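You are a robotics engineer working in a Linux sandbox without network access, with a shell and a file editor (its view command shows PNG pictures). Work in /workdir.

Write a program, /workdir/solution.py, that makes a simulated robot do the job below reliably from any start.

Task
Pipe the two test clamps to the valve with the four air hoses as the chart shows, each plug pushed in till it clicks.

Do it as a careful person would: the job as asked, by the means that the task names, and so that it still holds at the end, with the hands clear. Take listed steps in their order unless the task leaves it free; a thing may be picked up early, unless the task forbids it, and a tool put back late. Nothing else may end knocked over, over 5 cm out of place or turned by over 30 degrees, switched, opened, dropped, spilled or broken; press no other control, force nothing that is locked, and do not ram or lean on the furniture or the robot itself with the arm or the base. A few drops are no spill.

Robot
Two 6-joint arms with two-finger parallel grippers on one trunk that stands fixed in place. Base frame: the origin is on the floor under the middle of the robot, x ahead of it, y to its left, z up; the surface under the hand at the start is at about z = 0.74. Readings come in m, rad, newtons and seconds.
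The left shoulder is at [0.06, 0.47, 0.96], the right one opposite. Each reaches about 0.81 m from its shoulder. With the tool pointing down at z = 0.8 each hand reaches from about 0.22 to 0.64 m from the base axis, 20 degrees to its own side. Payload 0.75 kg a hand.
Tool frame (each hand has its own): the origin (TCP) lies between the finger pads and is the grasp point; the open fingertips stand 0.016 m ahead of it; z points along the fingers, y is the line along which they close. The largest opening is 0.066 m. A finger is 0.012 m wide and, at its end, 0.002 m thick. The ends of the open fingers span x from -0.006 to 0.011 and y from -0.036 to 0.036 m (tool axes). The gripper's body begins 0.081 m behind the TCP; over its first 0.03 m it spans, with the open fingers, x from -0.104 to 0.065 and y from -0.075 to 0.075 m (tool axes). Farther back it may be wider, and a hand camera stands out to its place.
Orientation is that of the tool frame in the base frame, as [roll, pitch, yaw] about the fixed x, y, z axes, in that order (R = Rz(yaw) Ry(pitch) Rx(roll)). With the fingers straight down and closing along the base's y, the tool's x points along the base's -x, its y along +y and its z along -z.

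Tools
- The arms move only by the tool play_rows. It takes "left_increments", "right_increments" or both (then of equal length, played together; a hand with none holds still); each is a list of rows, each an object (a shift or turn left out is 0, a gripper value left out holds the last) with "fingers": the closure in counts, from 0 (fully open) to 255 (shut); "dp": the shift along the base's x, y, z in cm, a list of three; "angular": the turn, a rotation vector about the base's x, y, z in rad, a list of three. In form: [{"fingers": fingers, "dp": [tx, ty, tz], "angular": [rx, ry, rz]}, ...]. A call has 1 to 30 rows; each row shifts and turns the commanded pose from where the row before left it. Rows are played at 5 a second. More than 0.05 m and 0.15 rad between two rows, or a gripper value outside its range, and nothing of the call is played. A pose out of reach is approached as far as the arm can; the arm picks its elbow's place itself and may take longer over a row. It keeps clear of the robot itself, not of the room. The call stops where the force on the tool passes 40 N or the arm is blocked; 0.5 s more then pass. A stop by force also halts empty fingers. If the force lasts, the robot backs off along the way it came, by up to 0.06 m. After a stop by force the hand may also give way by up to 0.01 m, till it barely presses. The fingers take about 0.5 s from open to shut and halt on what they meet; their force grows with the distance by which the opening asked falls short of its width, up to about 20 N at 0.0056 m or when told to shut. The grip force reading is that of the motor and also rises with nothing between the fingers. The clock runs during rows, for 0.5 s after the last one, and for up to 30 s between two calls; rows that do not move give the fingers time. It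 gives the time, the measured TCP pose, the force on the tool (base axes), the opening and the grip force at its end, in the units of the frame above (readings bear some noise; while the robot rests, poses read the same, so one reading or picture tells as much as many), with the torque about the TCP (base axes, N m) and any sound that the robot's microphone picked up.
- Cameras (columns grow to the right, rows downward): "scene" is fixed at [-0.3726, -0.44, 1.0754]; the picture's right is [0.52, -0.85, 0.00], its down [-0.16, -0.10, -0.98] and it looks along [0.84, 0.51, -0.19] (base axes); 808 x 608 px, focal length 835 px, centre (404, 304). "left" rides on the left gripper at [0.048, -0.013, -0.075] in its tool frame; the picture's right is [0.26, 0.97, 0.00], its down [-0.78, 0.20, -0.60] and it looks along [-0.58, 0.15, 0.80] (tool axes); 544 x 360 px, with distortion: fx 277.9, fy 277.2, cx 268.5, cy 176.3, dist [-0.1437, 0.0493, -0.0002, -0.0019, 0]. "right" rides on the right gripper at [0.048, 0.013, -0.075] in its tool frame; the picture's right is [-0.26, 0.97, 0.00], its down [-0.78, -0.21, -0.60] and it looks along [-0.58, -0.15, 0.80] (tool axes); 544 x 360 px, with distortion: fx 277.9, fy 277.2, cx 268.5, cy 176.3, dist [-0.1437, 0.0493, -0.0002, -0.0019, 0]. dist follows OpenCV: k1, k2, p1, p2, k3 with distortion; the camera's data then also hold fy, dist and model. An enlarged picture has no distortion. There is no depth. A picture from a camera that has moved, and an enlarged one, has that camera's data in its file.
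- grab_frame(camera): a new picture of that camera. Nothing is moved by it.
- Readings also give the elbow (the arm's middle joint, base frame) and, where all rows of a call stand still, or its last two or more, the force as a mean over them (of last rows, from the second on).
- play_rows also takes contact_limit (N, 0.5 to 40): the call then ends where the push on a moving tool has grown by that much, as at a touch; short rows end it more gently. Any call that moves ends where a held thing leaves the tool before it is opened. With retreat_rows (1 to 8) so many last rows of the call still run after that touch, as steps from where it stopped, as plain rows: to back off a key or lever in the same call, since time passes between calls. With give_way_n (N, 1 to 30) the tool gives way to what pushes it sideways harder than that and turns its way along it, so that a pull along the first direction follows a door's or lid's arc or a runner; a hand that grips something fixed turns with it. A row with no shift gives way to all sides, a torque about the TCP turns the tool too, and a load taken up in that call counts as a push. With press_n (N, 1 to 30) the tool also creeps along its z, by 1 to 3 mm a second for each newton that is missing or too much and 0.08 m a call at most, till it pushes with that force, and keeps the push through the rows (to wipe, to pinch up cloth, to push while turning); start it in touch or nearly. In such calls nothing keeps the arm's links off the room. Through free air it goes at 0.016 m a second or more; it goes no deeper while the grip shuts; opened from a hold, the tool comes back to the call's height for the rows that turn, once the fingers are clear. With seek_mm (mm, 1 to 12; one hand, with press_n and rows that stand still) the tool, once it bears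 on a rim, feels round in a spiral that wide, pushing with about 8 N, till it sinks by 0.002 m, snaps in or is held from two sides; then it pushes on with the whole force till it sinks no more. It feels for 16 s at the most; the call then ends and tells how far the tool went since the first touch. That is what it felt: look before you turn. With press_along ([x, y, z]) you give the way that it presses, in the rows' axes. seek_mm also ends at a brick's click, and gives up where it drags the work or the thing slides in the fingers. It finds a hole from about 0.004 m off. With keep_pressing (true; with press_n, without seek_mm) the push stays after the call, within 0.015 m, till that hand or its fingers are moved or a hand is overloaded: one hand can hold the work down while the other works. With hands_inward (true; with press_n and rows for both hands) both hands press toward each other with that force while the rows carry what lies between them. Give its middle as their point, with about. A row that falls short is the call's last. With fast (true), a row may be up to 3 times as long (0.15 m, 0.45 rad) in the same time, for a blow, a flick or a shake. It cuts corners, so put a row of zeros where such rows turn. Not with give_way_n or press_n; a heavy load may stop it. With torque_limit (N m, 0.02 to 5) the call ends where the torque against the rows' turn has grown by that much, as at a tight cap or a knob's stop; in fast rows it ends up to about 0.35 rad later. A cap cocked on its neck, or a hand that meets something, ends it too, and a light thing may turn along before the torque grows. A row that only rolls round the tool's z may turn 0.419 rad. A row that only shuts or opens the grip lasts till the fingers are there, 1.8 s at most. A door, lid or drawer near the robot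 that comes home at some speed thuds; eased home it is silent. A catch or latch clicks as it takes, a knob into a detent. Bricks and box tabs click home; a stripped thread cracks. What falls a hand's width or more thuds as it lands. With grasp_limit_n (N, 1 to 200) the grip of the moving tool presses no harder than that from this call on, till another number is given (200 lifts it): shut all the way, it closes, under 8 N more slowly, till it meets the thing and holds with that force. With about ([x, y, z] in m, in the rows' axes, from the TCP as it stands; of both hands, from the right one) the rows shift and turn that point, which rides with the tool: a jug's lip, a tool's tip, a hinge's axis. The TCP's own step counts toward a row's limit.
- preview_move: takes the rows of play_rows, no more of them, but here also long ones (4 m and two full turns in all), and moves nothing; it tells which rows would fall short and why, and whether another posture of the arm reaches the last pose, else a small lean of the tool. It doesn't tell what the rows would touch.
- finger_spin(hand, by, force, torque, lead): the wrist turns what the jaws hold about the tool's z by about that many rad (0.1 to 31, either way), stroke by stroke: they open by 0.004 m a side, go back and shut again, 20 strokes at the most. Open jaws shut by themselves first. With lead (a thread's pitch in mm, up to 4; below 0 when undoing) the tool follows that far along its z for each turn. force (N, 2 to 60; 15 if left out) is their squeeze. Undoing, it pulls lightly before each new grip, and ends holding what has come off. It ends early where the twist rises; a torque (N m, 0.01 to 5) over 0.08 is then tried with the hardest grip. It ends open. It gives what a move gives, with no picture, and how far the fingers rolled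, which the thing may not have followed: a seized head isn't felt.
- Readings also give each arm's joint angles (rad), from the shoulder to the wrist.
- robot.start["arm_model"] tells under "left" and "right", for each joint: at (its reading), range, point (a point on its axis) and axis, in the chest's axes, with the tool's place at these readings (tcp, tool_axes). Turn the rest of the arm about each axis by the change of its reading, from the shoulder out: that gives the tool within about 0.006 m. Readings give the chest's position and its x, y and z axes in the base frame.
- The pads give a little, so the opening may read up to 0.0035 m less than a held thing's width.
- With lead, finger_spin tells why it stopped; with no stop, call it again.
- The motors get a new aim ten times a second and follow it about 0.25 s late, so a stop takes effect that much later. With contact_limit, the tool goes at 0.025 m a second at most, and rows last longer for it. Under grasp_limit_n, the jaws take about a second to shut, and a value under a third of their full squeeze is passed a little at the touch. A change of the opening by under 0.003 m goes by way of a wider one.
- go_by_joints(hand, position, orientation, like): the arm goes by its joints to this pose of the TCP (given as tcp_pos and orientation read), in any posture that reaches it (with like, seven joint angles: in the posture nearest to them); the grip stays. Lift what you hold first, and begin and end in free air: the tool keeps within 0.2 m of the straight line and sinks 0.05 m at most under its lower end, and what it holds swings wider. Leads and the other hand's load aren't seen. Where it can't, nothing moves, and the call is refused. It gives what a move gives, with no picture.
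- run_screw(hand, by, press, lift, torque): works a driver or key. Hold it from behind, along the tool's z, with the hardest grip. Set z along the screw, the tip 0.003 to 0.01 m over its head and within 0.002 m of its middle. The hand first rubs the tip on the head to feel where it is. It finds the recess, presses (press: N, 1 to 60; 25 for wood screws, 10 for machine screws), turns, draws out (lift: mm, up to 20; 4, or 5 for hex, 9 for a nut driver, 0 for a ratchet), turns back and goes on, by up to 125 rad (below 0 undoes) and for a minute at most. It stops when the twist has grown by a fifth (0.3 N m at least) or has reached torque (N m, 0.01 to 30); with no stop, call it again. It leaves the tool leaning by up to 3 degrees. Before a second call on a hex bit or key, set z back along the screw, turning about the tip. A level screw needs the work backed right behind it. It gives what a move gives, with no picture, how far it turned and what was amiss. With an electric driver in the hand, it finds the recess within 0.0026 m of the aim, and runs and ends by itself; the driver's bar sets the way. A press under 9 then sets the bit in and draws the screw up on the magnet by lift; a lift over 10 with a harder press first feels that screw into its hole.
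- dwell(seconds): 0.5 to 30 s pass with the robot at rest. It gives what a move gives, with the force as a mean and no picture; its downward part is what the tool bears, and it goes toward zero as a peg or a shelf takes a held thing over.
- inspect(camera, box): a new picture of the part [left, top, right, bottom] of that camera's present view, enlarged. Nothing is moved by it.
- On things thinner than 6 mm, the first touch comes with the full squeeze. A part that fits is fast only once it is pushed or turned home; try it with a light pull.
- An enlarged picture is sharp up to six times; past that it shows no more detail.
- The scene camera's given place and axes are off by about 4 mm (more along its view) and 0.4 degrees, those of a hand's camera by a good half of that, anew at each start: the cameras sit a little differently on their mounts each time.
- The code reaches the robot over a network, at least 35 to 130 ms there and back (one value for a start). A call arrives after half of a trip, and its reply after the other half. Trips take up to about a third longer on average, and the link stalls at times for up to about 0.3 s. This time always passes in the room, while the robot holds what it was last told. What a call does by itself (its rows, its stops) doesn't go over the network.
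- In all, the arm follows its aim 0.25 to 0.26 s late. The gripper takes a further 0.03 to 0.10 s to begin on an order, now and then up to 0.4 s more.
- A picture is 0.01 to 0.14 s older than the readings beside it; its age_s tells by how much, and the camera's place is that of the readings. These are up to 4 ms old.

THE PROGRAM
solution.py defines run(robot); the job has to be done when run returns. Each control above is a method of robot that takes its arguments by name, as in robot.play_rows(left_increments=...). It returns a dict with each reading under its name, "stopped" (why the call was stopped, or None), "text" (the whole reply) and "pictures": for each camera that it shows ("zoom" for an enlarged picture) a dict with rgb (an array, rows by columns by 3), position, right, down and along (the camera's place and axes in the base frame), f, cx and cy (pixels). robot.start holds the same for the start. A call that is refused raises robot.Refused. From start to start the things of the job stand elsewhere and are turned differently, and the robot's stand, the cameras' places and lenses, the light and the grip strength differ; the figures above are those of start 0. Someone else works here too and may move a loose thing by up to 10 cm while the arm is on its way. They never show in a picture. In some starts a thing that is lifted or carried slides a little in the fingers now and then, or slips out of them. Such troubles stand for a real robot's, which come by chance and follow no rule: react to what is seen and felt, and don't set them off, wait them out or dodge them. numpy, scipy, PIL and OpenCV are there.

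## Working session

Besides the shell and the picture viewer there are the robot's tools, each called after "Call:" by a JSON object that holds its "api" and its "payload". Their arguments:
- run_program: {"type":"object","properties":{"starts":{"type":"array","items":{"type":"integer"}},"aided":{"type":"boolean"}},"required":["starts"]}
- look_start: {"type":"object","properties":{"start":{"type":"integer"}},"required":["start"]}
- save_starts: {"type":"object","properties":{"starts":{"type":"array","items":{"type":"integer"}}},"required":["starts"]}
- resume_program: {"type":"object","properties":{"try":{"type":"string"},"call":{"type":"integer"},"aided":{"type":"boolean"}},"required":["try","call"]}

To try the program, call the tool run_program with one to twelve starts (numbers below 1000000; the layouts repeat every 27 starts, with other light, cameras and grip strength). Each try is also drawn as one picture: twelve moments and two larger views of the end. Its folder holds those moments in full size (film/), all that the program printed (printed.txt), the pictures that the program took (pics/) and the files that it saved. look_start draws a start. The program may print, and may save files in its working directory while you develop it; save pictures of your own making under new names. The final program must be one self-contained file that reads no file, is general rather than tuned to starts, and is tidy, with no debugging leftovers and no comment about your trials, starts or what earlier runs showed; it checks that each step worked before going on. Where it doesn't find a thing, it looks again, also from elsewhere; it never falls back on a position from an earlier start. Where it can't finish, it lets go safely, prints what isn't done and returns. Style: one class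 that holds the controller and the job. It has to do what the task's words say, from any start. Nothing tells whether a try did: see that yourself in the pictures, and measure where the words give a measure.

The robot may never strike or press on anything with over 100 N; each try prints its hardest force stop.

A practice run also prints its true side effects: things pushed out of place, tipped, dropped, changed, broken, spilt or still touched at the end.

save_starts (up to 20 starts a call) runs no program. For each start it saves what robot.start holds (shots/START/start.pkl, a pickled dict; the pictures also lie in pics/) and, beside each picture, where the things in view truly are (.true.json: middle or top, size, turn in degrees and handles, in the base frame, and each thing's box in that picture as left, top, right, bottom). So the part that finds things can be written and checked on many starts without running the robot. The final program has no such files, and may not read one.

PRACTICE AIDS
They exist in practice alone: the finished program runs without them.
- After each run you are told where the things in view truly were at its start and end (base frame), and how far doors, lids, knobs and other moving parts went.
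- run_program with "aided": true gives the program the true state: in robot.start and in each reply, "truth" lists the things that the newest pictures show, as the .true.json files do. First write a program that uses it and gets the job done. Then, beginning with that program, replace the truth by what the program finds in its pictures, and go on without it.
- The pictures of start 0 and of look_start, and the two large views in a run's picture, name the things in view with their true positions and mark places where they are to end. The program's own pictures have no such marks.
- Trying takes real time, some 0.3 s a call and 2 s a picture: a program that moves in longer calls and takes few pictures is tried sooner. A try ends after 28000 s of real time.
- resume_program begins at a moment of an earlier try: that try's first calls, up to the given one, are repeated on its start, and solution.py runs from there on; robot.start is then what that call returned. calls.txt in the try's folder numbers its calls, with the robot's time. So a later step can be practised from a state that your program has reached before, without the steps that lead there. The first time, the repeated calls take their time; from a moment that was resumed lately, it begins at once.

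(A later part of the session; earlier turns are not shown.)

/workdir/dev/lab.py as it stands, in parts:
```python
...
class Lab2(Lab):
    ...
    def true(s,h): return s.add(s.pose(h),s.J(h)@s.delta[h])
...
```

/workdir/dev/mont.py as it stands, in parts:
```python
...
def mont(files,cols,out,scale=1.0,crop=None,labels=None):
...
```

View /workdir/tmp/p1.png

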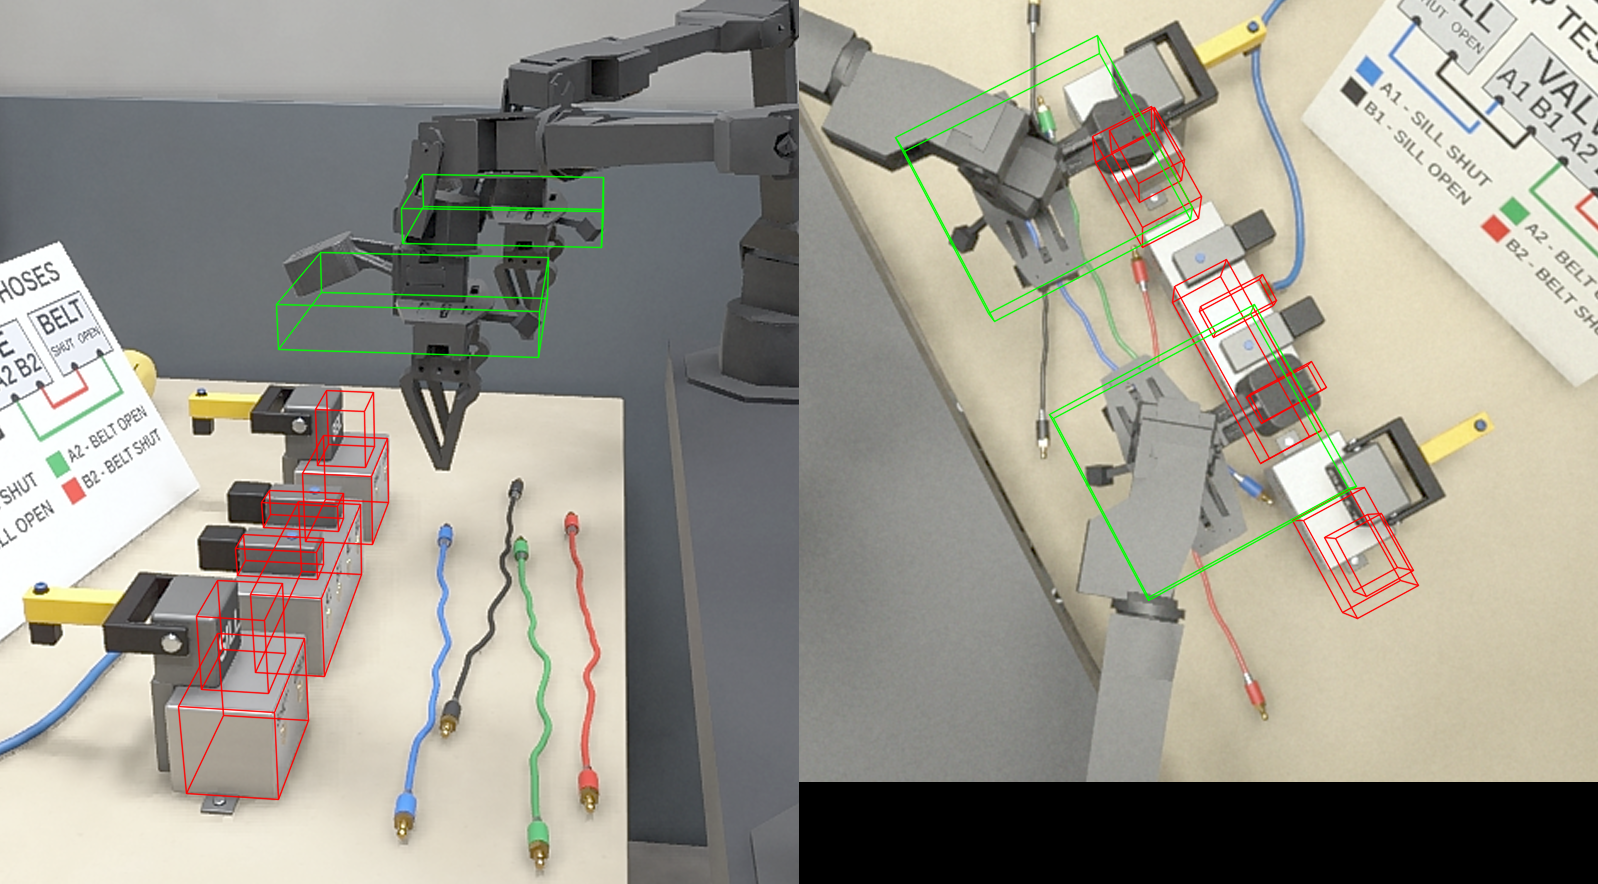

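```bash
cd /workdir && ls . dev runs && cat dev/lab.py && cat solution.py
```

```text
.:
dev
pics
runs
shots
solution.py
start0
tmp

dev:
__pycache__
an1.py
an2.py
an3.py
an4.py
an5.py
an6.py
an7.py
an8.py
lab.py
mont.py
plot.py
pm.py

runs:
002_start1
004_start0
005_start0
005_start2
005_start29
006_start0
007_start0
008_start0
009_start0
010_start0
import numpy as np, pickle, os, time, cv2
from scipy.spatial.transform import Rotation as Rot
R0=np.diag([-1.,1,-1])
def ori(h,t,r=0):
    return Rot.from_euler('z',h,degrees=True).as_matrix()@Rot.from_euler('x',r,degrees=True).as_matrix()@Rot.from_euler('y',-t,degrees=True).as_matrix()@R0
def rv(R): return Rot.from_matrix(R).as_rotvec()
def ex(w): return Rot.from_rotvec(w).as_matrix()
J6=[0,1,3,4,5,6]
class Kin:
    def __init__(s,m,chest=(0,0,0.96)):
        s.q0=np.array(m['at'])[J6]; s.pt=np.array(m['point'])[J6]+chest; a=np.array(m['axis'])[J6]; s.ax=a/np.linalg.norm(a,axis=1)[:,None]
        s.tcp=np.array(m['tcp'])+chest; s.R=Rot.from_matrix(np.array(m['tool_axes']).T).as_matrix(); s.rng=np.array(m['range'])[J6]
    def fk(s,q):
        R=np.eye(3);t=np.zeros(3);A=[];P=[]
        for i in range(6):
            A.append(R@s.ax[i]);P.append(R@s.pt[i]+t)
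            Ri=ex(s.ax[i]*(q[i]-s.q0[i])); t=t+R@(s.pt[i]-Ri@s.pt[i]); R=R@Ri
        p=R@s.tcp+t; A=np.array(A);P=np.array(P)
        return p,R@s.R,np.vstack([np.cross(A,p-P).T,A.T])
    def ik(s,p,R,q):
        q=np.array(q,float)
        for _ in range(40):
            p1,R1,J=s.fk(q); e=np.r_[p-p1,rv(R@R1.T)]
            if np.abs(e).max()<1e-6: break
            d=np.linalg.solve(J.T@J+1e-6*np.eye(6),J.T@e); q+=d*min(1,0.4/np.abs(d).max())
        return q
class Lab:
    def __init__(s,robot):
        s.robot=robot; s.r=robot.start; s.log=[dict(robot.start)]
        s.cmd={h:s.pose(h) for h in ('left','right')}
    def pose(s,h): return np.array(s.r[h+'_tcp_pos']),Rot.from_euler('xyz',s.r[h+'_orientation']).as_matrix()
    def rec(s,r,**k):
        d=dict(r); d.update(k); d['cmd']=dict(s.cmd); s.log.append(d)
        if 'left_tcp_pos' in r: s.r=r
        return r
    def go(s,h,p,R,f=None,step=0.03,wait=2,quiet=False,**kw):
        p0,Ra=s.cmd[h]; p=np.array(p,float); d=p-p0; w=rv(R@Ra.T)
        n=int(max(1,np.ceil(np.linalg.norm(d)/step),np.ceil(np.linalg.norm(w)/0.12)))
        rows=[{'dp':list(d*100/n),'angular':list(w/n)} for _ in range(n)]+[{'dp':[0,0,0]} for _ in range(wait)]
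        if f is not None: rows[0]['fingers']=f
        r=s.robot.play_rows(**{h+'_increments':rows},**kw); s.cmd[h]=(p,R); s.rec(r,hand=h)
        pm,Rm=s.pose(h)
        if not quiet: print(h,'t',r['time'],np.round(pm,4),'err',np.round((pm-p)*1000,1),'deg',np.round(np.degrees(rv(Rm@R.T)),2),'F',r.get(h+'_mean force',r[h+'_contact_force']),'gap',r[h+'_finger_gap'],r[h+'_gripper_force'],r['stopped'],{k:v for k,v in r.items() if 'sound' in k or 'hear' in k})
        return r
    def grab(s,c):
        r=s.robot.grab_frame(camera=c); s.rec(r,cam=c,state={k:v for k,v in s.r.items() if k!='pictures'}); return r['pictures'][c]
    def zoom(s,c,box):
        r=s.robot.inspect(camera=c,box=box); s.rec(r,cam=c,state={k:v for k,v in s.r.items() if k!='pictures'}); return r['pictures']['zoom']
    def save(s): pickle.dump(s.log,open('log.pkl','wb'))
W=np.array([2.0,18,7.5,0,0,0])/1000
class Lab2(Lab):
    def __init__(s,robot,delta=None):
        super().__init__(robot); s.out=open('out.txt','w')
        s.K={h:Kin(robot.start['arm_model'][h]) for h in s.cmd}; s.c={h:np.zeros(6) for h in s.cmd}; s.delta=delta or {h:np.zeros(6) for h in s.cmd}
    def p(s,*a): print(*a,file=s.out,flush=True)
    def q(s,h): return np.array(s.r[h+'_joint angles'])[J6]
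    def J(s,h): return s.K[h].fk(s.q(h))[2]
    def diff(s,a,b): return np.r_[a[0]-b[0],rv(a[1]@b[1].T)]
    def add(s,a,d): return a[0]+d[:3],ex(d[3:])@a[1]
    def true(s,h): return s.add(s.pose(h),s.J(h)@s.delta[h])
    def to_read(s,h,p,R):
        q=s.K[h].ik(np.array(p),R,s.q(h)); return s.K[h].fk(q-s.delta[h])[:2]
    def mv(s,h,p,R,**k):
        a=s.pose(h); r=s.go(h,p,R,quiet=True,**k); J=s.J(h); b=s.pose(h)
        dq=np.linalg.solve(J,s.diff(b,a)); E=np.linalg.solve(J,s.diff(s.cmd[h],b))
        s.c[h]=np.where(np.abs(dq)>0.002,E-W*np.sign(dq),np.clip(s.c[h],E-W,E+W)); return r
    def step(s,h,p,R,turn=True,**k):
        J=s.J(h); P=s.pose(h); e=s.diff((np.array(p),R),P)
        if not turn: e[3:]=0
        dq=np.linalg.solve(J,e); E=np.linalg.solve(J,s.diff(s.cmd[h],P))
        dE=(s.c[h]+W*np.sign(dq)-E)*(W>0)*np.clip(np.abs(dq)/0.001,0,1)
        k.setdefault('wait',0)
        return s.mv(h,*s.add(s.cmd[h],J@(dq+dE)),**k)
    def servo(s,h,p,R,tol=0.0007,n=7,**k):
        tr=[]
        for i in range(n):
            e=s.diff((np.array(p),R),s.pose(h)); tr.append(round(np.linalg.norm(e[:3])*1000,1))
            if np.linalg.norm(e[:3])<tol and np.linalg.norm(e[3:])<0.02: break
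            s.step(h,p,R,turn=np.linalg.norm(e[3:])>0.012,**k)
        e=s.diff((np.array(p),R),s.pose(h)); s.p('servo',h,*tr,np.round(e[:3]*1000,1),np.round(np.degrees(e[3:]),2))
    def show(s,h,tag=''):
        r=s.r; p,R=s.true(h); s.p(tag,'t',r['time'],np.round(p*1000,1),'lag',np.round((s.cmd[h][0]-s.pose(h)[0])*1000,1),'F',r.get(h+'_mean force',r[h+'_contact_force']),'gap',r[h+'_finger_gap'],r[h+'_gripper_force'],r['stopped'],[l for l in r['text'].split('\n') if not l.startswith(('left','right','chest','time'))])
    def plugs(s,col):
        tr=[d for d in s.log if d.get('truth')][-1]['truth']; return [t for t in tr if t['name']==col+' hose plug']
    def pl(s,col): s.p('   ',[(t['centre'],t['yaw'],t['tilt']) for t in s.plugs(col)])
def resumed(robot,run,delta):
    log=pickle.load(open(f'/workdir/runs/{run}/log.pkl','rb')); st=dict(robot.start)
    last=[d for d in log if 'left_tcp_pos' in d][-1]
    class Rb:
        def __getattr__(s,k): return getattr(robot,k)
    rb=Rb(); rb.start=dict(last); rb.start['arm_model']=log[0]['arm_model']
    L=Lab2(rb,delta); L.cmd=dict(last['cmd']); L.c=last.get('c',{h:np.array([0,5,-14,0,0,0])/1000 for h in L.cmd}); return L
import sys; sys.path.insert(0,'/workdir/dev')
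from lab import *
KJ=np.array([141,320,290,76,220,200.])
def run(robot):
    L=resumed(robot,'008_start0',{'left':np.radians([0.8,0.5,0,-1.5,-1.4,-2.2]),'right':np.radians([0.1,0.3,0.1,0.7,-0.8,2.9])}); h='left'
    p,R=L.pose(h); p=p+[0,0.001,-0.0015]
    for x in (4,7,10):
        L.step(h,p+[x/1000,0,0],R,turn=False,wait=2); L.show(h,x); L.pl('black')
    L.zoom(h,[200,100,340,240])
    short=0
    for k in range(22):
        J=L.J(h); C=J@(J[0]/KJ); C/=C[0]
        a=L.pose(h)[0]; e=p-a; e[0]=0.002
        d=np.r_[e,0,0,0]; d[1:]+=C[1:]*short
        L.mv(h,*L.add(L.cmd[h],d)); L.show(h,'push')
        short=np.clip(0.002-(L.pose(h)[0]-a)[0],0,0.002)
        if k%2==1: L.zoom(h,[200,100,340,240]); L.pl('black')
        if 'click' in L.r['text'] or L.r['left_contact_force'][0]<-33: break
    L.p(L.r['text'][:300],[k for k in L.r if not k.startswith(('left','right'))])
    L.zoom(h,[200,100,340,240]); L.pl('black'); L.zoom('scene',[240,300,380,420])
    L.save()
```

```bash
cd /workdir && cat dev/an2.py dev/mont.py dev/pm.py dev/an8.py
```

```text
import sys; sys.path.insert(0,'/workdir/dev')
from lab import *
from scipy.optimize import least_squares
from scipy import ndimage as ni
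np.set_printoptions(precision=1,suppress=True,linewidth=180)
def Kd(p): return np.array([[p['f'],0,p['cx']],[0,p.get('fy',p['f']),p['cy']],[0,0,1]]),np.array(p.get('dist',np.zeros(5)),float)
def und(p,uv): return cv2.undistortPoints(np.array(uv,float).reshape(-1,1,2),*Kd(p)).reshape(-1,2)
def feats(p):
    im=p['rgb'].astype(np.float32)+8; L=np.log(im); u=L[...,0]-L[...,1]; v=L[...,2]-L[...,1]; g=im.mean(2)
    t=(g>np.percentile(g,50))&(v<-0.08)&(v>-0.45)&(abs(u)<0.3); u=u-np.median(u[t]); v=v-np.median(v[t])
    H,W=g.shape; yy,xx=np.mgrid[:H,:W]; n=und(p,np.c_[xx.ravel(),yy.ravel()]); Rc=np.c_[p['right'],p['down'],p['along']]
    d=np.c_[n,np.ones(len(n))]@Rc.T; depth=((0.747-p['position'][2])/np.minimum(d[:,2],-1e-3)).reshape(H,W)
    out=[]
    for name,m in (('red',u>0.6),('green',(u<-0.55)&(v<0)),('blue',(u<-0.35)&(v>0.55))):
        r=cv2.distanceTransform(m.astype(np.uint8),cv2.DIST_L2,5)*depth/p['f']
        lab,k=ni.label(r>0.0056)
        for i in range(1,k+1):
            s=lab==i
            if depth[s].mean()<0.45 and r[s].max()<0.011:
                c=np.array([xx[s].mean(),yy[s].mean()])
                if 20<c[0]<W-20 and 20<c[1]<H-10: out.append((name,c))
    m=(u-v>0.12)&(u>0.0)&(u<0.5)&(g>30); m=ni.binary_fill_holes(m); lab,k=ni.label(m)
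    for i in range(1,k+1):
        s=lab==i
        if not 15<s.sum()<600: continue
        ring=ni.binary_dilation(s,iterations=4)&~ni.binary_dilation(s,iterations=2)
        if ((v[ring]>0.05)&(g[ring]>45)).mean()>0.8: out.append(('port',np.array([xx[s].mean(),yy[s].mean()])))
    return out
for run in sys.argv[1:]:
  log=pickle.load(open(f'runs/{run}/log.pkl','rb'))
  V=[d for d in log if 'cam' in d]; tr=V[0]['truth']; S={}
  for c in ('red','green','blue'):
    ends=np.array([t for t in tr if t['name']==c+' air hose'][0]['corners'])
    S[c]=[]
    for t in tr:
        if t['name']==c+' hose plug':
            ce=np.array(t['centre'])+[0,0,0.0005]; e=ends[np.argmin(np.linalg.norm(ends-ce,axis=1))]; a=ce-e; a/=np.linalg.norm(a); S[c].append(ce-0.0055*a)
  obs=[];PP=[]
  for k,d in enumerate(V):
    p=d['pictures'][d['cam']]; Rc=np.c_[p['right'],p['down'],p['along']]
    for name,c in feats(p):
        n=und(p,c)[0]; r=Rc@np.r_[n,1]; z=0.778 if name=='port' else 0.747; P=p['position']+r*(z-p['position'][2])/r[2]
        if name=='port': PP.append((k,n,P))
        else:
            j=np.argmin(np.linalg.norm(np.array(S[name])-P,axis=1))
            if np.linalg.norm(S[name][j]-P)<0.08: obs.append((k,n,S[name][j]))
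  def pose(k,x):
    d=V[k]; h=d['cam']; p=d['pictures'][h]; Rc=np.c_[p['right'],p['down'],p['along']]; t=np.array(d['state'][h+'_tcp_pos'])
    Rw=ex(x[3:]); return t+x[:3]+Rw@(p['position']-t),Rw@Rc
  Ks={h:Kin(log[0]['arm_model'][h]) for h in ('left','right')}
  Js=[Ks[d['cam']].fk(np.array(d['state'][d['cam']+'_joint angles'])[J6])[2] for d in V]
  def model(k,y): o=0 if V[k]['cam']=='left' else 6; return Js[k]@y[o:o+6]
  def r1(y):
    r=[]
    for k,n,P in obs:
        c,R=pose(k,model(k,y)); q=R.T@(P-c); r+=list((q[:2]/q[2]-n)*278)
    return np.r_[r,y*5]
  y=least_squares(r1,np.zeros(12),loss='soft_l1').x
  print(run,'joint offsets deg',np.degrees(y),'rms px',np.sqrt(np.mean(r1(y)**2)),len(obs))
  W=[]
  for k,n,P in PP:
    c,R=pose(k,model(k,y)); r=R@np.r_[n,1]; W.append(c+r*(0.778-c[2])/r[2])
  W=np.array(W); cl=[];idx=[]
  for w in W:
    dd=[np.hypot((w-c)[0]*0.5,(w-c)[1]) for c in cl]
    if dd and min(dd)<0.018: idx.append(int(np.argmin(dd)))
    else: idx.append(len(cl)); cl.append(w)
  nV=len(V)
  def r2(z):
    X=z[:6*nV].reshape(-1,6); Q=z[6*nV:].reshape(-1,3); r=[]; po=[pose(k,X[k]) for k in range(nV)]
    for k,n,P in obs+[(k,n,Q[i]) for (k,n,_),i in zip(PP,idx)]:
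        c,R=po[k]; q=R.T@(P-c); r+=list((q[:2]/q[2]-n)*278)
    return np.r_[r,((X-X0)*[100,100,100,20,20,20]).ravel(),(Q[:,2]-0.778)*20]
  X0=np.array([model(k,y) for k in range(nV)])
  z=least_squares(r2,np.r_[X0.ravel(),np.ravel(cl)],loss='soft_l1').x; X=z[:6*nV].reshape(-1,6); Q=z[6*nV:].reshape(-1,3)
  print('rms',np.sqrt(np.mean(r2(z)**2)))
  for k in range(nV):
    no=sum(o[0]==k for o in obs); npp=sum(o[0]==k for o in PP)
    if no+npp>=4 and no>=2: print(k,V[k]['cam'],no,npp,'dp',X[k,:3]*1000,'rot',np.degrees(X[k,3:]),' model',X0[k,:3]*1000,np.degrees(X0[k,3:]))
  for i in np.argsort(-Q[:,1]):
    if idx.count(i)>1: print('port',Q[i]*1000,idx.count(i))
import sys,cv2,numpy as np
def mont(files,cols,out,scale=1.0,crop=None,labels=None):
    ims=[]
    for i,f in enumerate(files):
        im=cv2.imread(f) if isinstance(f,str) else f
        if crop: im=im[crop[1]:crop[3],crop[0]:crop[2]]
        if scale!=1: im=cv2.resize(im,None,fx=scale,fy=scale,interpolation=cv2.INTER_AREA if scale<1 else cv2.INTER_CUBIC)
        im=im.copy()
        if labels: cv2.putText(im,str(labels[i]),(4,16),0,0.55,(0,255,255),2)
        ims.append(im)
    h=max(i.shape[0] for i in ims);w=max(i.shape[1] for i in ims)
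    rows=(len(ims)+cols-1)//cols
    M=np.zeros((rows*h,cols*w,3),np.uint8)
    for k,im in enumerate(ims): M[(k//cols)*h:(k//cols)*h+im.shape[0],(k%cols)*w:(k%cols)*w+im.shape[1]]=im
    cv2.imwrite(out,M)
import sys,glob,os; sys.path.insert(0,'/workdir/dev')
from mont import mont
import cv2
run=sys.argv[1]; run=sorted(glob.glob('/workdir/runs/*'))[-1] if run=='last' else '/workdir/runs/'+run
fs=sorted(glob.glob(run+'/pics/*.png'),key=lambda f:int(os.path.basename(f).split('_')[0]))[3:]
sel=eval('fs'+sys.argv[2]) if len(sys.argv)>2 and sys.argv[2].startswith('[') else [f for f in fs if os.path.basename(f).split('_')[0].lstrip('0') in sys.argv[2].split(',')]
cols=int(sys.argv[3]) if len(sys.argv)>3 else 3; w=int(sys.argv[4]) if len(sys.argv)>4 else 480
ims=[]
for f in sel:
    im=cv2.imread(f); k=min(w/im.shape[1],w*0.665/im.shape[0]); ims.append(cv2.resize(im,None,fx=k,fy=k,interpolation=cv2.INTER_AREA))
mont(ims,cols,'/workdir/tmp/p1.png',1,None,[os.path.basename(f)[:-4] for f in sel])
import sys; sys.path.insert(0,'/workdir/dev')
from lab import *
from mont import mont
import itertools
def proj(p,P):
    q=(np.array(P)-p['position'])@np.c_[p['right'],p['down'],p['along']]; return q[...,:2]/q[...,2:]*p['f']+[p['cx'],p['cy']]
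def box(im,p,lo,hi,k,T=None,col=(0,0,255)):
    C=np.array(list(itertools.product(*zip(lo,hi))))
    if T: C=C@T[1].T+T[0]
    U=(proj(p,C)+0.5)*k-0.5
    for i in range(8):
        for b in (1,2,4):
            if not i&b: cv2.line(im,tuple(U[i].astype(int)),tuple(U[i|b].astype(int)),col,1,cv2.LINE_AA)
ims=[]
for s,fx,yc,crop in ((23,0.485,0.01,(150,0,620,520)),(21,0.435,-0.04,(200,60,670,520))):
    d=pickle.load(open(f'shots/{s}/start.pkl','rb')); p=d['pictures']['scene']; k=1.7
    im=cv2.resize((255*(p['rgb'][...,::-1]/255.)**0.6).astype(np.uint8),None,fx=k,fy=k,interpolation=cv2.INTER_CUBIC)
    o=np.array([fx,yc,0])
    box(im,p,o+[0,-.1,.74],o+[.06,.1,.815],k)
    for sg in (1,-1):
        box(im,p,o+[0,sg*.225-.055,.74],o+[.07,sg*.225+.055,.815],k); box(im,p,o+[.01,sg*.225-.03,.815],o+[.06,sg*.225+.03,.875],k); box(im,p,o+[.01,sg*.05-.015,.815],o+[.08,sg*.05+.015,.84],k)
    for h in ('left','right'):
        T=(np.array(d[h+'_tcp_pos']),Rot.from_euler('xyz',d[h+'_orientation']).as_matrix())
        box(im,p,[-.104,-.075,-.111],[.065,.075,-.081],k,T,(0,255,0))
    ims.append(im[int(crop[1]*k):int(crop[3]*k),int(crop[0]*k):int(crop[2]*k)])
mont(ims,2,'tmp/p1.png')
# table outline from scene pictures
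for s in (0,2,3,5,10,11,12,13,21,22,25,26):
    d=pickle.load(open(f'shots/{s}/start.pkl','rb')); p=d['pictures']['scene']
    X,Y=np.meshgrid(np.arange(0,1.2,.005),np.arange(-.9,.9,.005),indexing='ij'); U=proj(p,np.stack([X,Y,X*0+.74],-1)).astype(np.float32)
    t=cv2.remap(p['rgb'],U[...,0],U[...,1],cv2.INTER_LINEAR).astype(float)+5; m=(t[...,0]>110)&(t[...,2]/t[...,0]<.9)&(t[...,2]/t[...,0]>.65)&(t[...,1]/t[...,0]>.8)
    m=cv2.morphologyEx(m.astype(np.uint8),cv2.MORPH_OPEN,np.ones((5,5)))>0
    print(s,'x',X[m].min().round(3),X[m].max().round(3),'y',Y[m].min().round(3),Y[m].max().round(3))
```

View /workdir/start0/pics/000_scene.png

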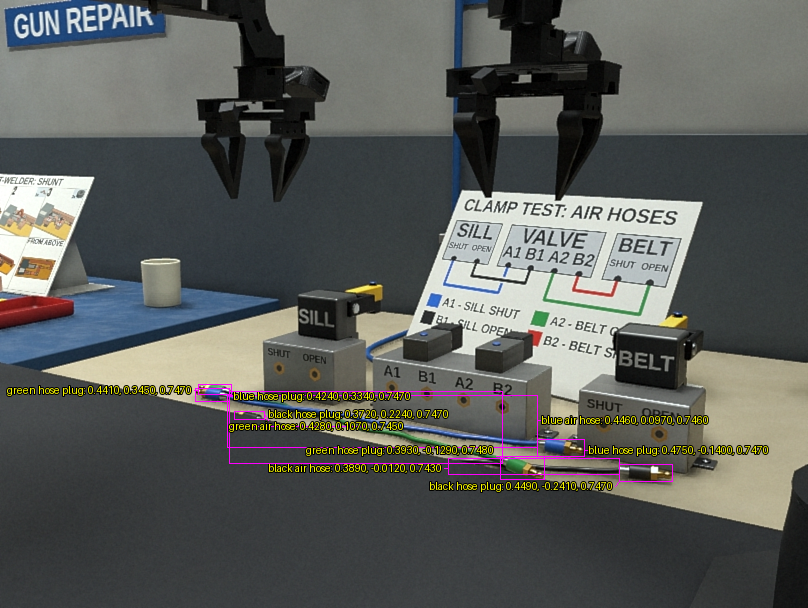

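```bash
cd /workdir && ls runs/005_start0/pics runs/010_start0/pics runs/008_start0/pics && python3 dev/pm.py 005_start0 '[0:12]' 3 544 && python3 -c "
import pickle,numpy as np
d=pickle.load(open('shots/0/start.pkl','rb'))
print(d['text'][:1500])
import json,glob
for f in sorted(glob.glob('shots/0/pics/*.true.json'))[:1]: print(open(f).read()[:2500])
"
```

```text
runs/005_start0/pics:
000_left.json
000_left.png
000_right.json
000_right.png
000_scene.json
000_scene.png
005_left.json
005_left.png
007_left.json
007_left.png
009_left.json
009_left.png
012_left.json
012_left.png
014_left.json
014_left.png
016_left.json
016_left.png
019_left.json
019_left.png
021_left.json
021_left.png
023_left.json
023_left.png
026_left.json
026_left.png
028_left.json
028_left.png
030_left.json
030_left.png
033_left.json
033_left.png
099_right.json
099_right.png
101_right.json
101_right.png
104_right.json
104_right.png
106_right.json
106_right.png
108_right.json
108_right.png
111_right.json
111_right.png
113_right.json
113_right.png
115_right.json
115_right.png
118_right.json
118_right.png
120_right.json
120_right.png
123_right.json
123_right.png
125_right.json
125_right.png
127_right.json
127_right.png

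runs/008_start0/pics:
000_left.json
000_left.png
000_right.json
000_right.png
000_scene.json
000_scene.png
006_zoom.json
006_zoom.png
015_zoom.json
015_zoom.png
020_zoom.json
020_zoom.png
024_zoom.json
024_zoom.png
033_zoom.json
033_zoom.png
037_zoom.json
037_zoom.png
045_zoom.json
045_zoom.png
054_zoom.json
054_zoom.png
063_zoom.json
063_zoom.png
066_zoom.json
066_zoom.png
080_left.json
080_left.png
082_left.json
082_left.png
084_left.json
084_left.png
087_left.json
087_left.png
088_scene.json
088_scene.png
094_left.json
094_left.png
095_zoom.json
095_zoom.png
096_zoom.json
096_zoom.png

runs/010_start0/pics:
099_zoom.json
099_zoom.png
103_zoom.json
103_zoom.png
107_zoom.json
107_zoom.png
110_zoom.json
110_zoom.png
114_zoom.json
114_zoom.png
117_zoom.json
117_zoom.png
121_zoom.json
121_zoom.png
124_zoom.json
124_zoom.png
128_zoom.json
128_zoom.png
131_zoom.json
131_zoom.png
135_zoom.json
135_zoom.png
138_zoom.json
138_zoom.png
142_zoom.json
142_zoom.png
143_zoom.json
143_zoom.png
144_zoom.json
144_zoom.png
time: 0.0
left_tcp_pos: [0.3679, 0.1998, 1.0311]
left_orientation: [3.135, -0.007, 3.141]
left_contact_force: [0.5, 0.1, 0.4]
left_moment: [0.0, 0.02, -0.04]
left_finger_gap: 0.0659
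left_gripper_force: 0.0
left_joint angles: [0.721, 0.178, 0.0, 1.438, 0.0, 1.534, 0.719]
left_elbow: [0.1439, 0.3961, 1.2449]
right_tcp_pos: [0.3197, -0.1523, 1.0459]
right_orientation: [-3.133, -0.007, -3.14]
right_contact_force: [0.7, -0.6, -0.6]
right_moment: [0.02, 0.01, -0.03]
right_finger_gap: 0.0659
right_gripper_force: 0.1
right_joint angles: [0.885, 0.182, 0.0, 1.386, 0.0, 1.587, 0.883]
right_elbow: [0.131, -0.3832, 1.2439]
chest position: [0.0001, 0.0, 0.9601]
chest axes: [[1.0, 0.0, 0.0], [0.0, 1.0, 0.0], [0.0, 0.0, 1.0]]
{"time_s": 0.0, "things": [{"name": "blue air hose", "centre": [0.446, 0.097, 0.746], "corners": [[0.427, 0.31, 0.747], [0.473, -0.116, 0.747], [0.473, -0.116, 0.747], [0.427, 0.31, 0.747]], "top_z": 0.749, "box": [22, 56, 340, 95]}, {"name": "blue hose plug", "centre": [0.424, 0.334, 0.747], "size": [0.015, 0.015, 0.052], "yaw": 7.0, "tilt": 90, "foot_top_z": [0.739, 0.756], "box": [338, 82, 377, 97]}, {"name": "blue hose plug", "centre": [0.475, -0.14, 0.747], "size": [0.015, 0.015, 0.052], "yaw": -176.0, "tilt": 90, "foot_top_z": [0.739, 0.756], "box": [-17, 56, 26, 71]}, {"name": "black air hose", "centre": [0.389, -0.012, 0.743], "corners": [[0.371, 0.2, 0.747], [0.443, -0.218, 0.747], [0.443, -0.218, 0.747], [0.371, 0.2, 0.747]], "top_z": 0.747, "box": [-19, -17, 267, 37]}, {"name": "black hose plug", "centre": [0.372, 0.224, 0.747], "size": [0.015, 0.015, 0.052], "yaw": -2.0, "tilt": 90, "foot_top_z": [0.74, 0.755], "box": [266, 21, 310, 40]}, {"name": "black hose plug", "centre": [0.449, -0.241, 0.747], "size": [0.015, 0.015, 0.052], "yaw": -166.0, "tilt": 90, "foot_top_z": [0.74, 0.755]}, {"name": "green air hose", "centre": [0.428, 0.107, 0.745], "corners": [[0.399, -0.105, 0.75], [0.399, -0.105, 0.75], [0.443, 0.321, 0.747], [0.443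, 0.321, 0.747]], "top_z": 0.75, "box": [6, -6, 343, 107]}, {"name": "green hose plug", "centre": [0.441, 0.345, 0.747], "size": [0.015, 0.015, 0.052], "yaw": 5.0, "tilt": 90, "foot_top_z": [0.74, 0.755], "box": [342, 96, 379, 109]}, {"name": "green hose plug", "centre": [0.393, -0.129, 0.748], "size": [0.015, 0.015, 0.052], "yaw": 166.0, "tilt": 86, "foot_top_z": [0.739, 0.758], "box": [-20, -12, 10, 8]}, {"name": "red air hose", "centre": [0.3, -0.13, 0.743], "corners": [[0.283, 0.084, 0.747], [0.326, -0.342, 0.747], [0.326, -0.342, 0.747], [0.283, 0.084, 0.747]], "top_z": 0.747}, {"name": "red hose plug", "centre": [0.329, -0.366, 0.747], "size": [0.015, 0.015, 0.052], "yaw": -174.0, "tilt": 90, "foot_top_z": [0.74, 0.755]}]}
```

View /workdir/tmp/p1.png

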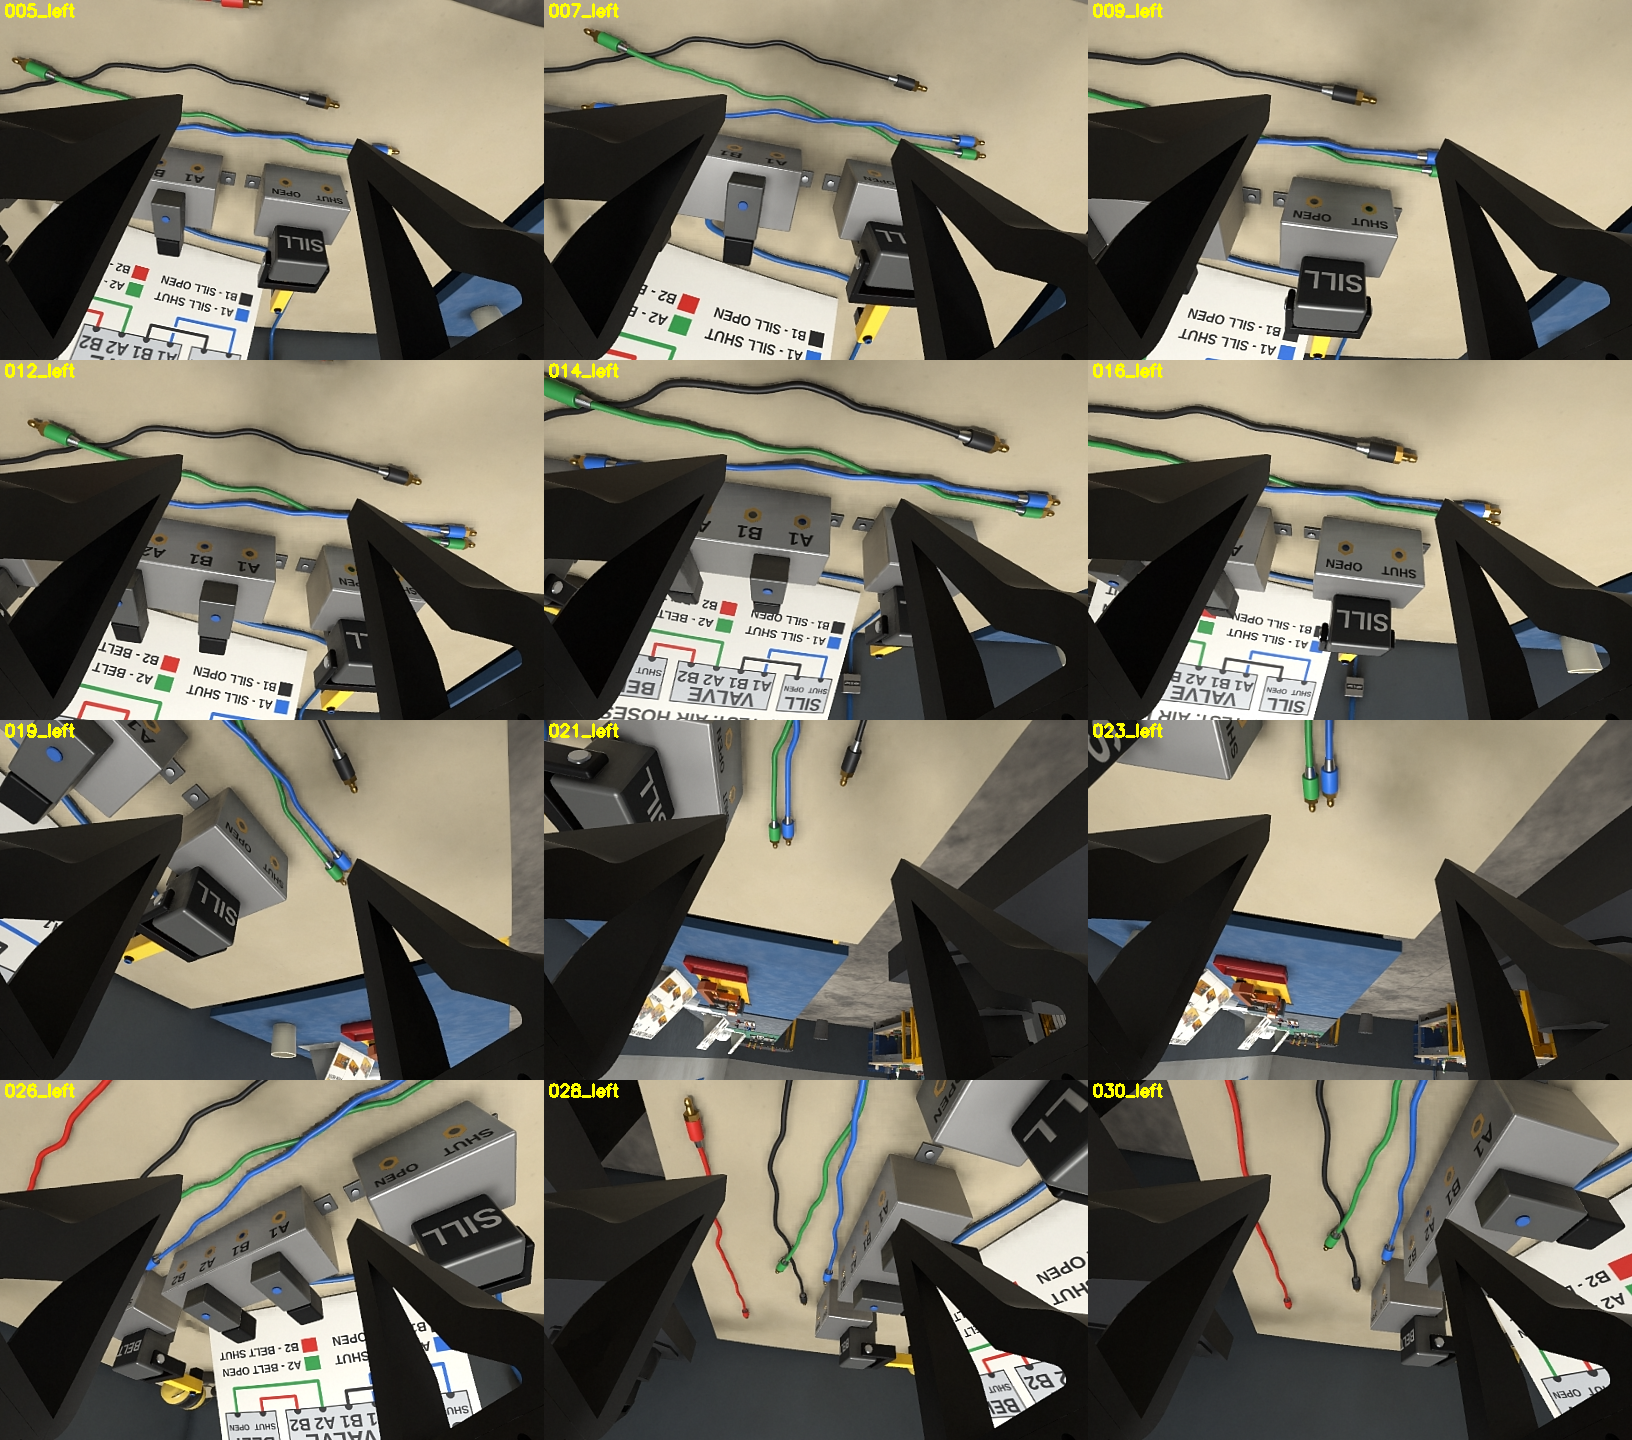

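```bash
cd /workdir && python3 - <<'E'
import sys; sys.path.insert(0,'dev')
from mont import mont
fs=['runs/008_start0/pics/%s.png'%n for n in ('006_zoom','080_left','082_left','084_left','094_left','095_zoom')]+['runs/010_start0/pics/%s.png'%n for n in ('099_zoom','117_zoom','143_zoom')]
mont(fs,3,'tmp/p1.png',1,None,[f[-12:] for f in fs])
import pickle,json,glob,numpy as np,cv2
ims=[]
for s in range(27):
    T={}
    for f in glob.glob(f'shots/{s}/pics/*.true.json'):
        for t in json.load(open(f))['things']: T[(t['name'],tuple(t['centre']))]=t
    im=np.full((200,400,3),230,np.uint8)
    P=lambda p:(int(200-p[1]*380),int(200-(p[0]-0.12)*380))
    col={'blue':(255,0,0),'black':(0,0,0),'green':(0,160,0),'red':(0,0,255)}
    for t in T.values():
        c=t['name'].split()[0]
        if c in col:
            if 'plug' in t['name']:
                a=np.radians(t['yaw']+90); d=np.array([np.cos(a),np.sin(a)])*0.026; ce=np.array(t['centre'][:2])
                cv2.line(im,P(ce-d),P(ce+d),col[c],5)
            else:
                C=np.array(t['corners']); ce=t['centre']
                for k in C: cv2.line(im,P(k),P(ce),col[c],1)
        elif 'chart' in t['name']:
            cv2.circle(im,P(t['centre']),3,(0,0,0),-1)
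    for x in (0.2,0.3,0.4,0.5): cv2.line(im,P((x,.52)),P((x,.49)),(90,90,90),1)
    cv2.line(im,P((0.12,0)),P((0.14,0)),(90,90,90),1)
    cv2.rectangle(im,(0,0),(399,199),(0,0,0),1)
    ims.append(im)
mont(ims,4,'tmp/p2.png',1,None,list(range(27)))
E
```

```text
(no output)
```

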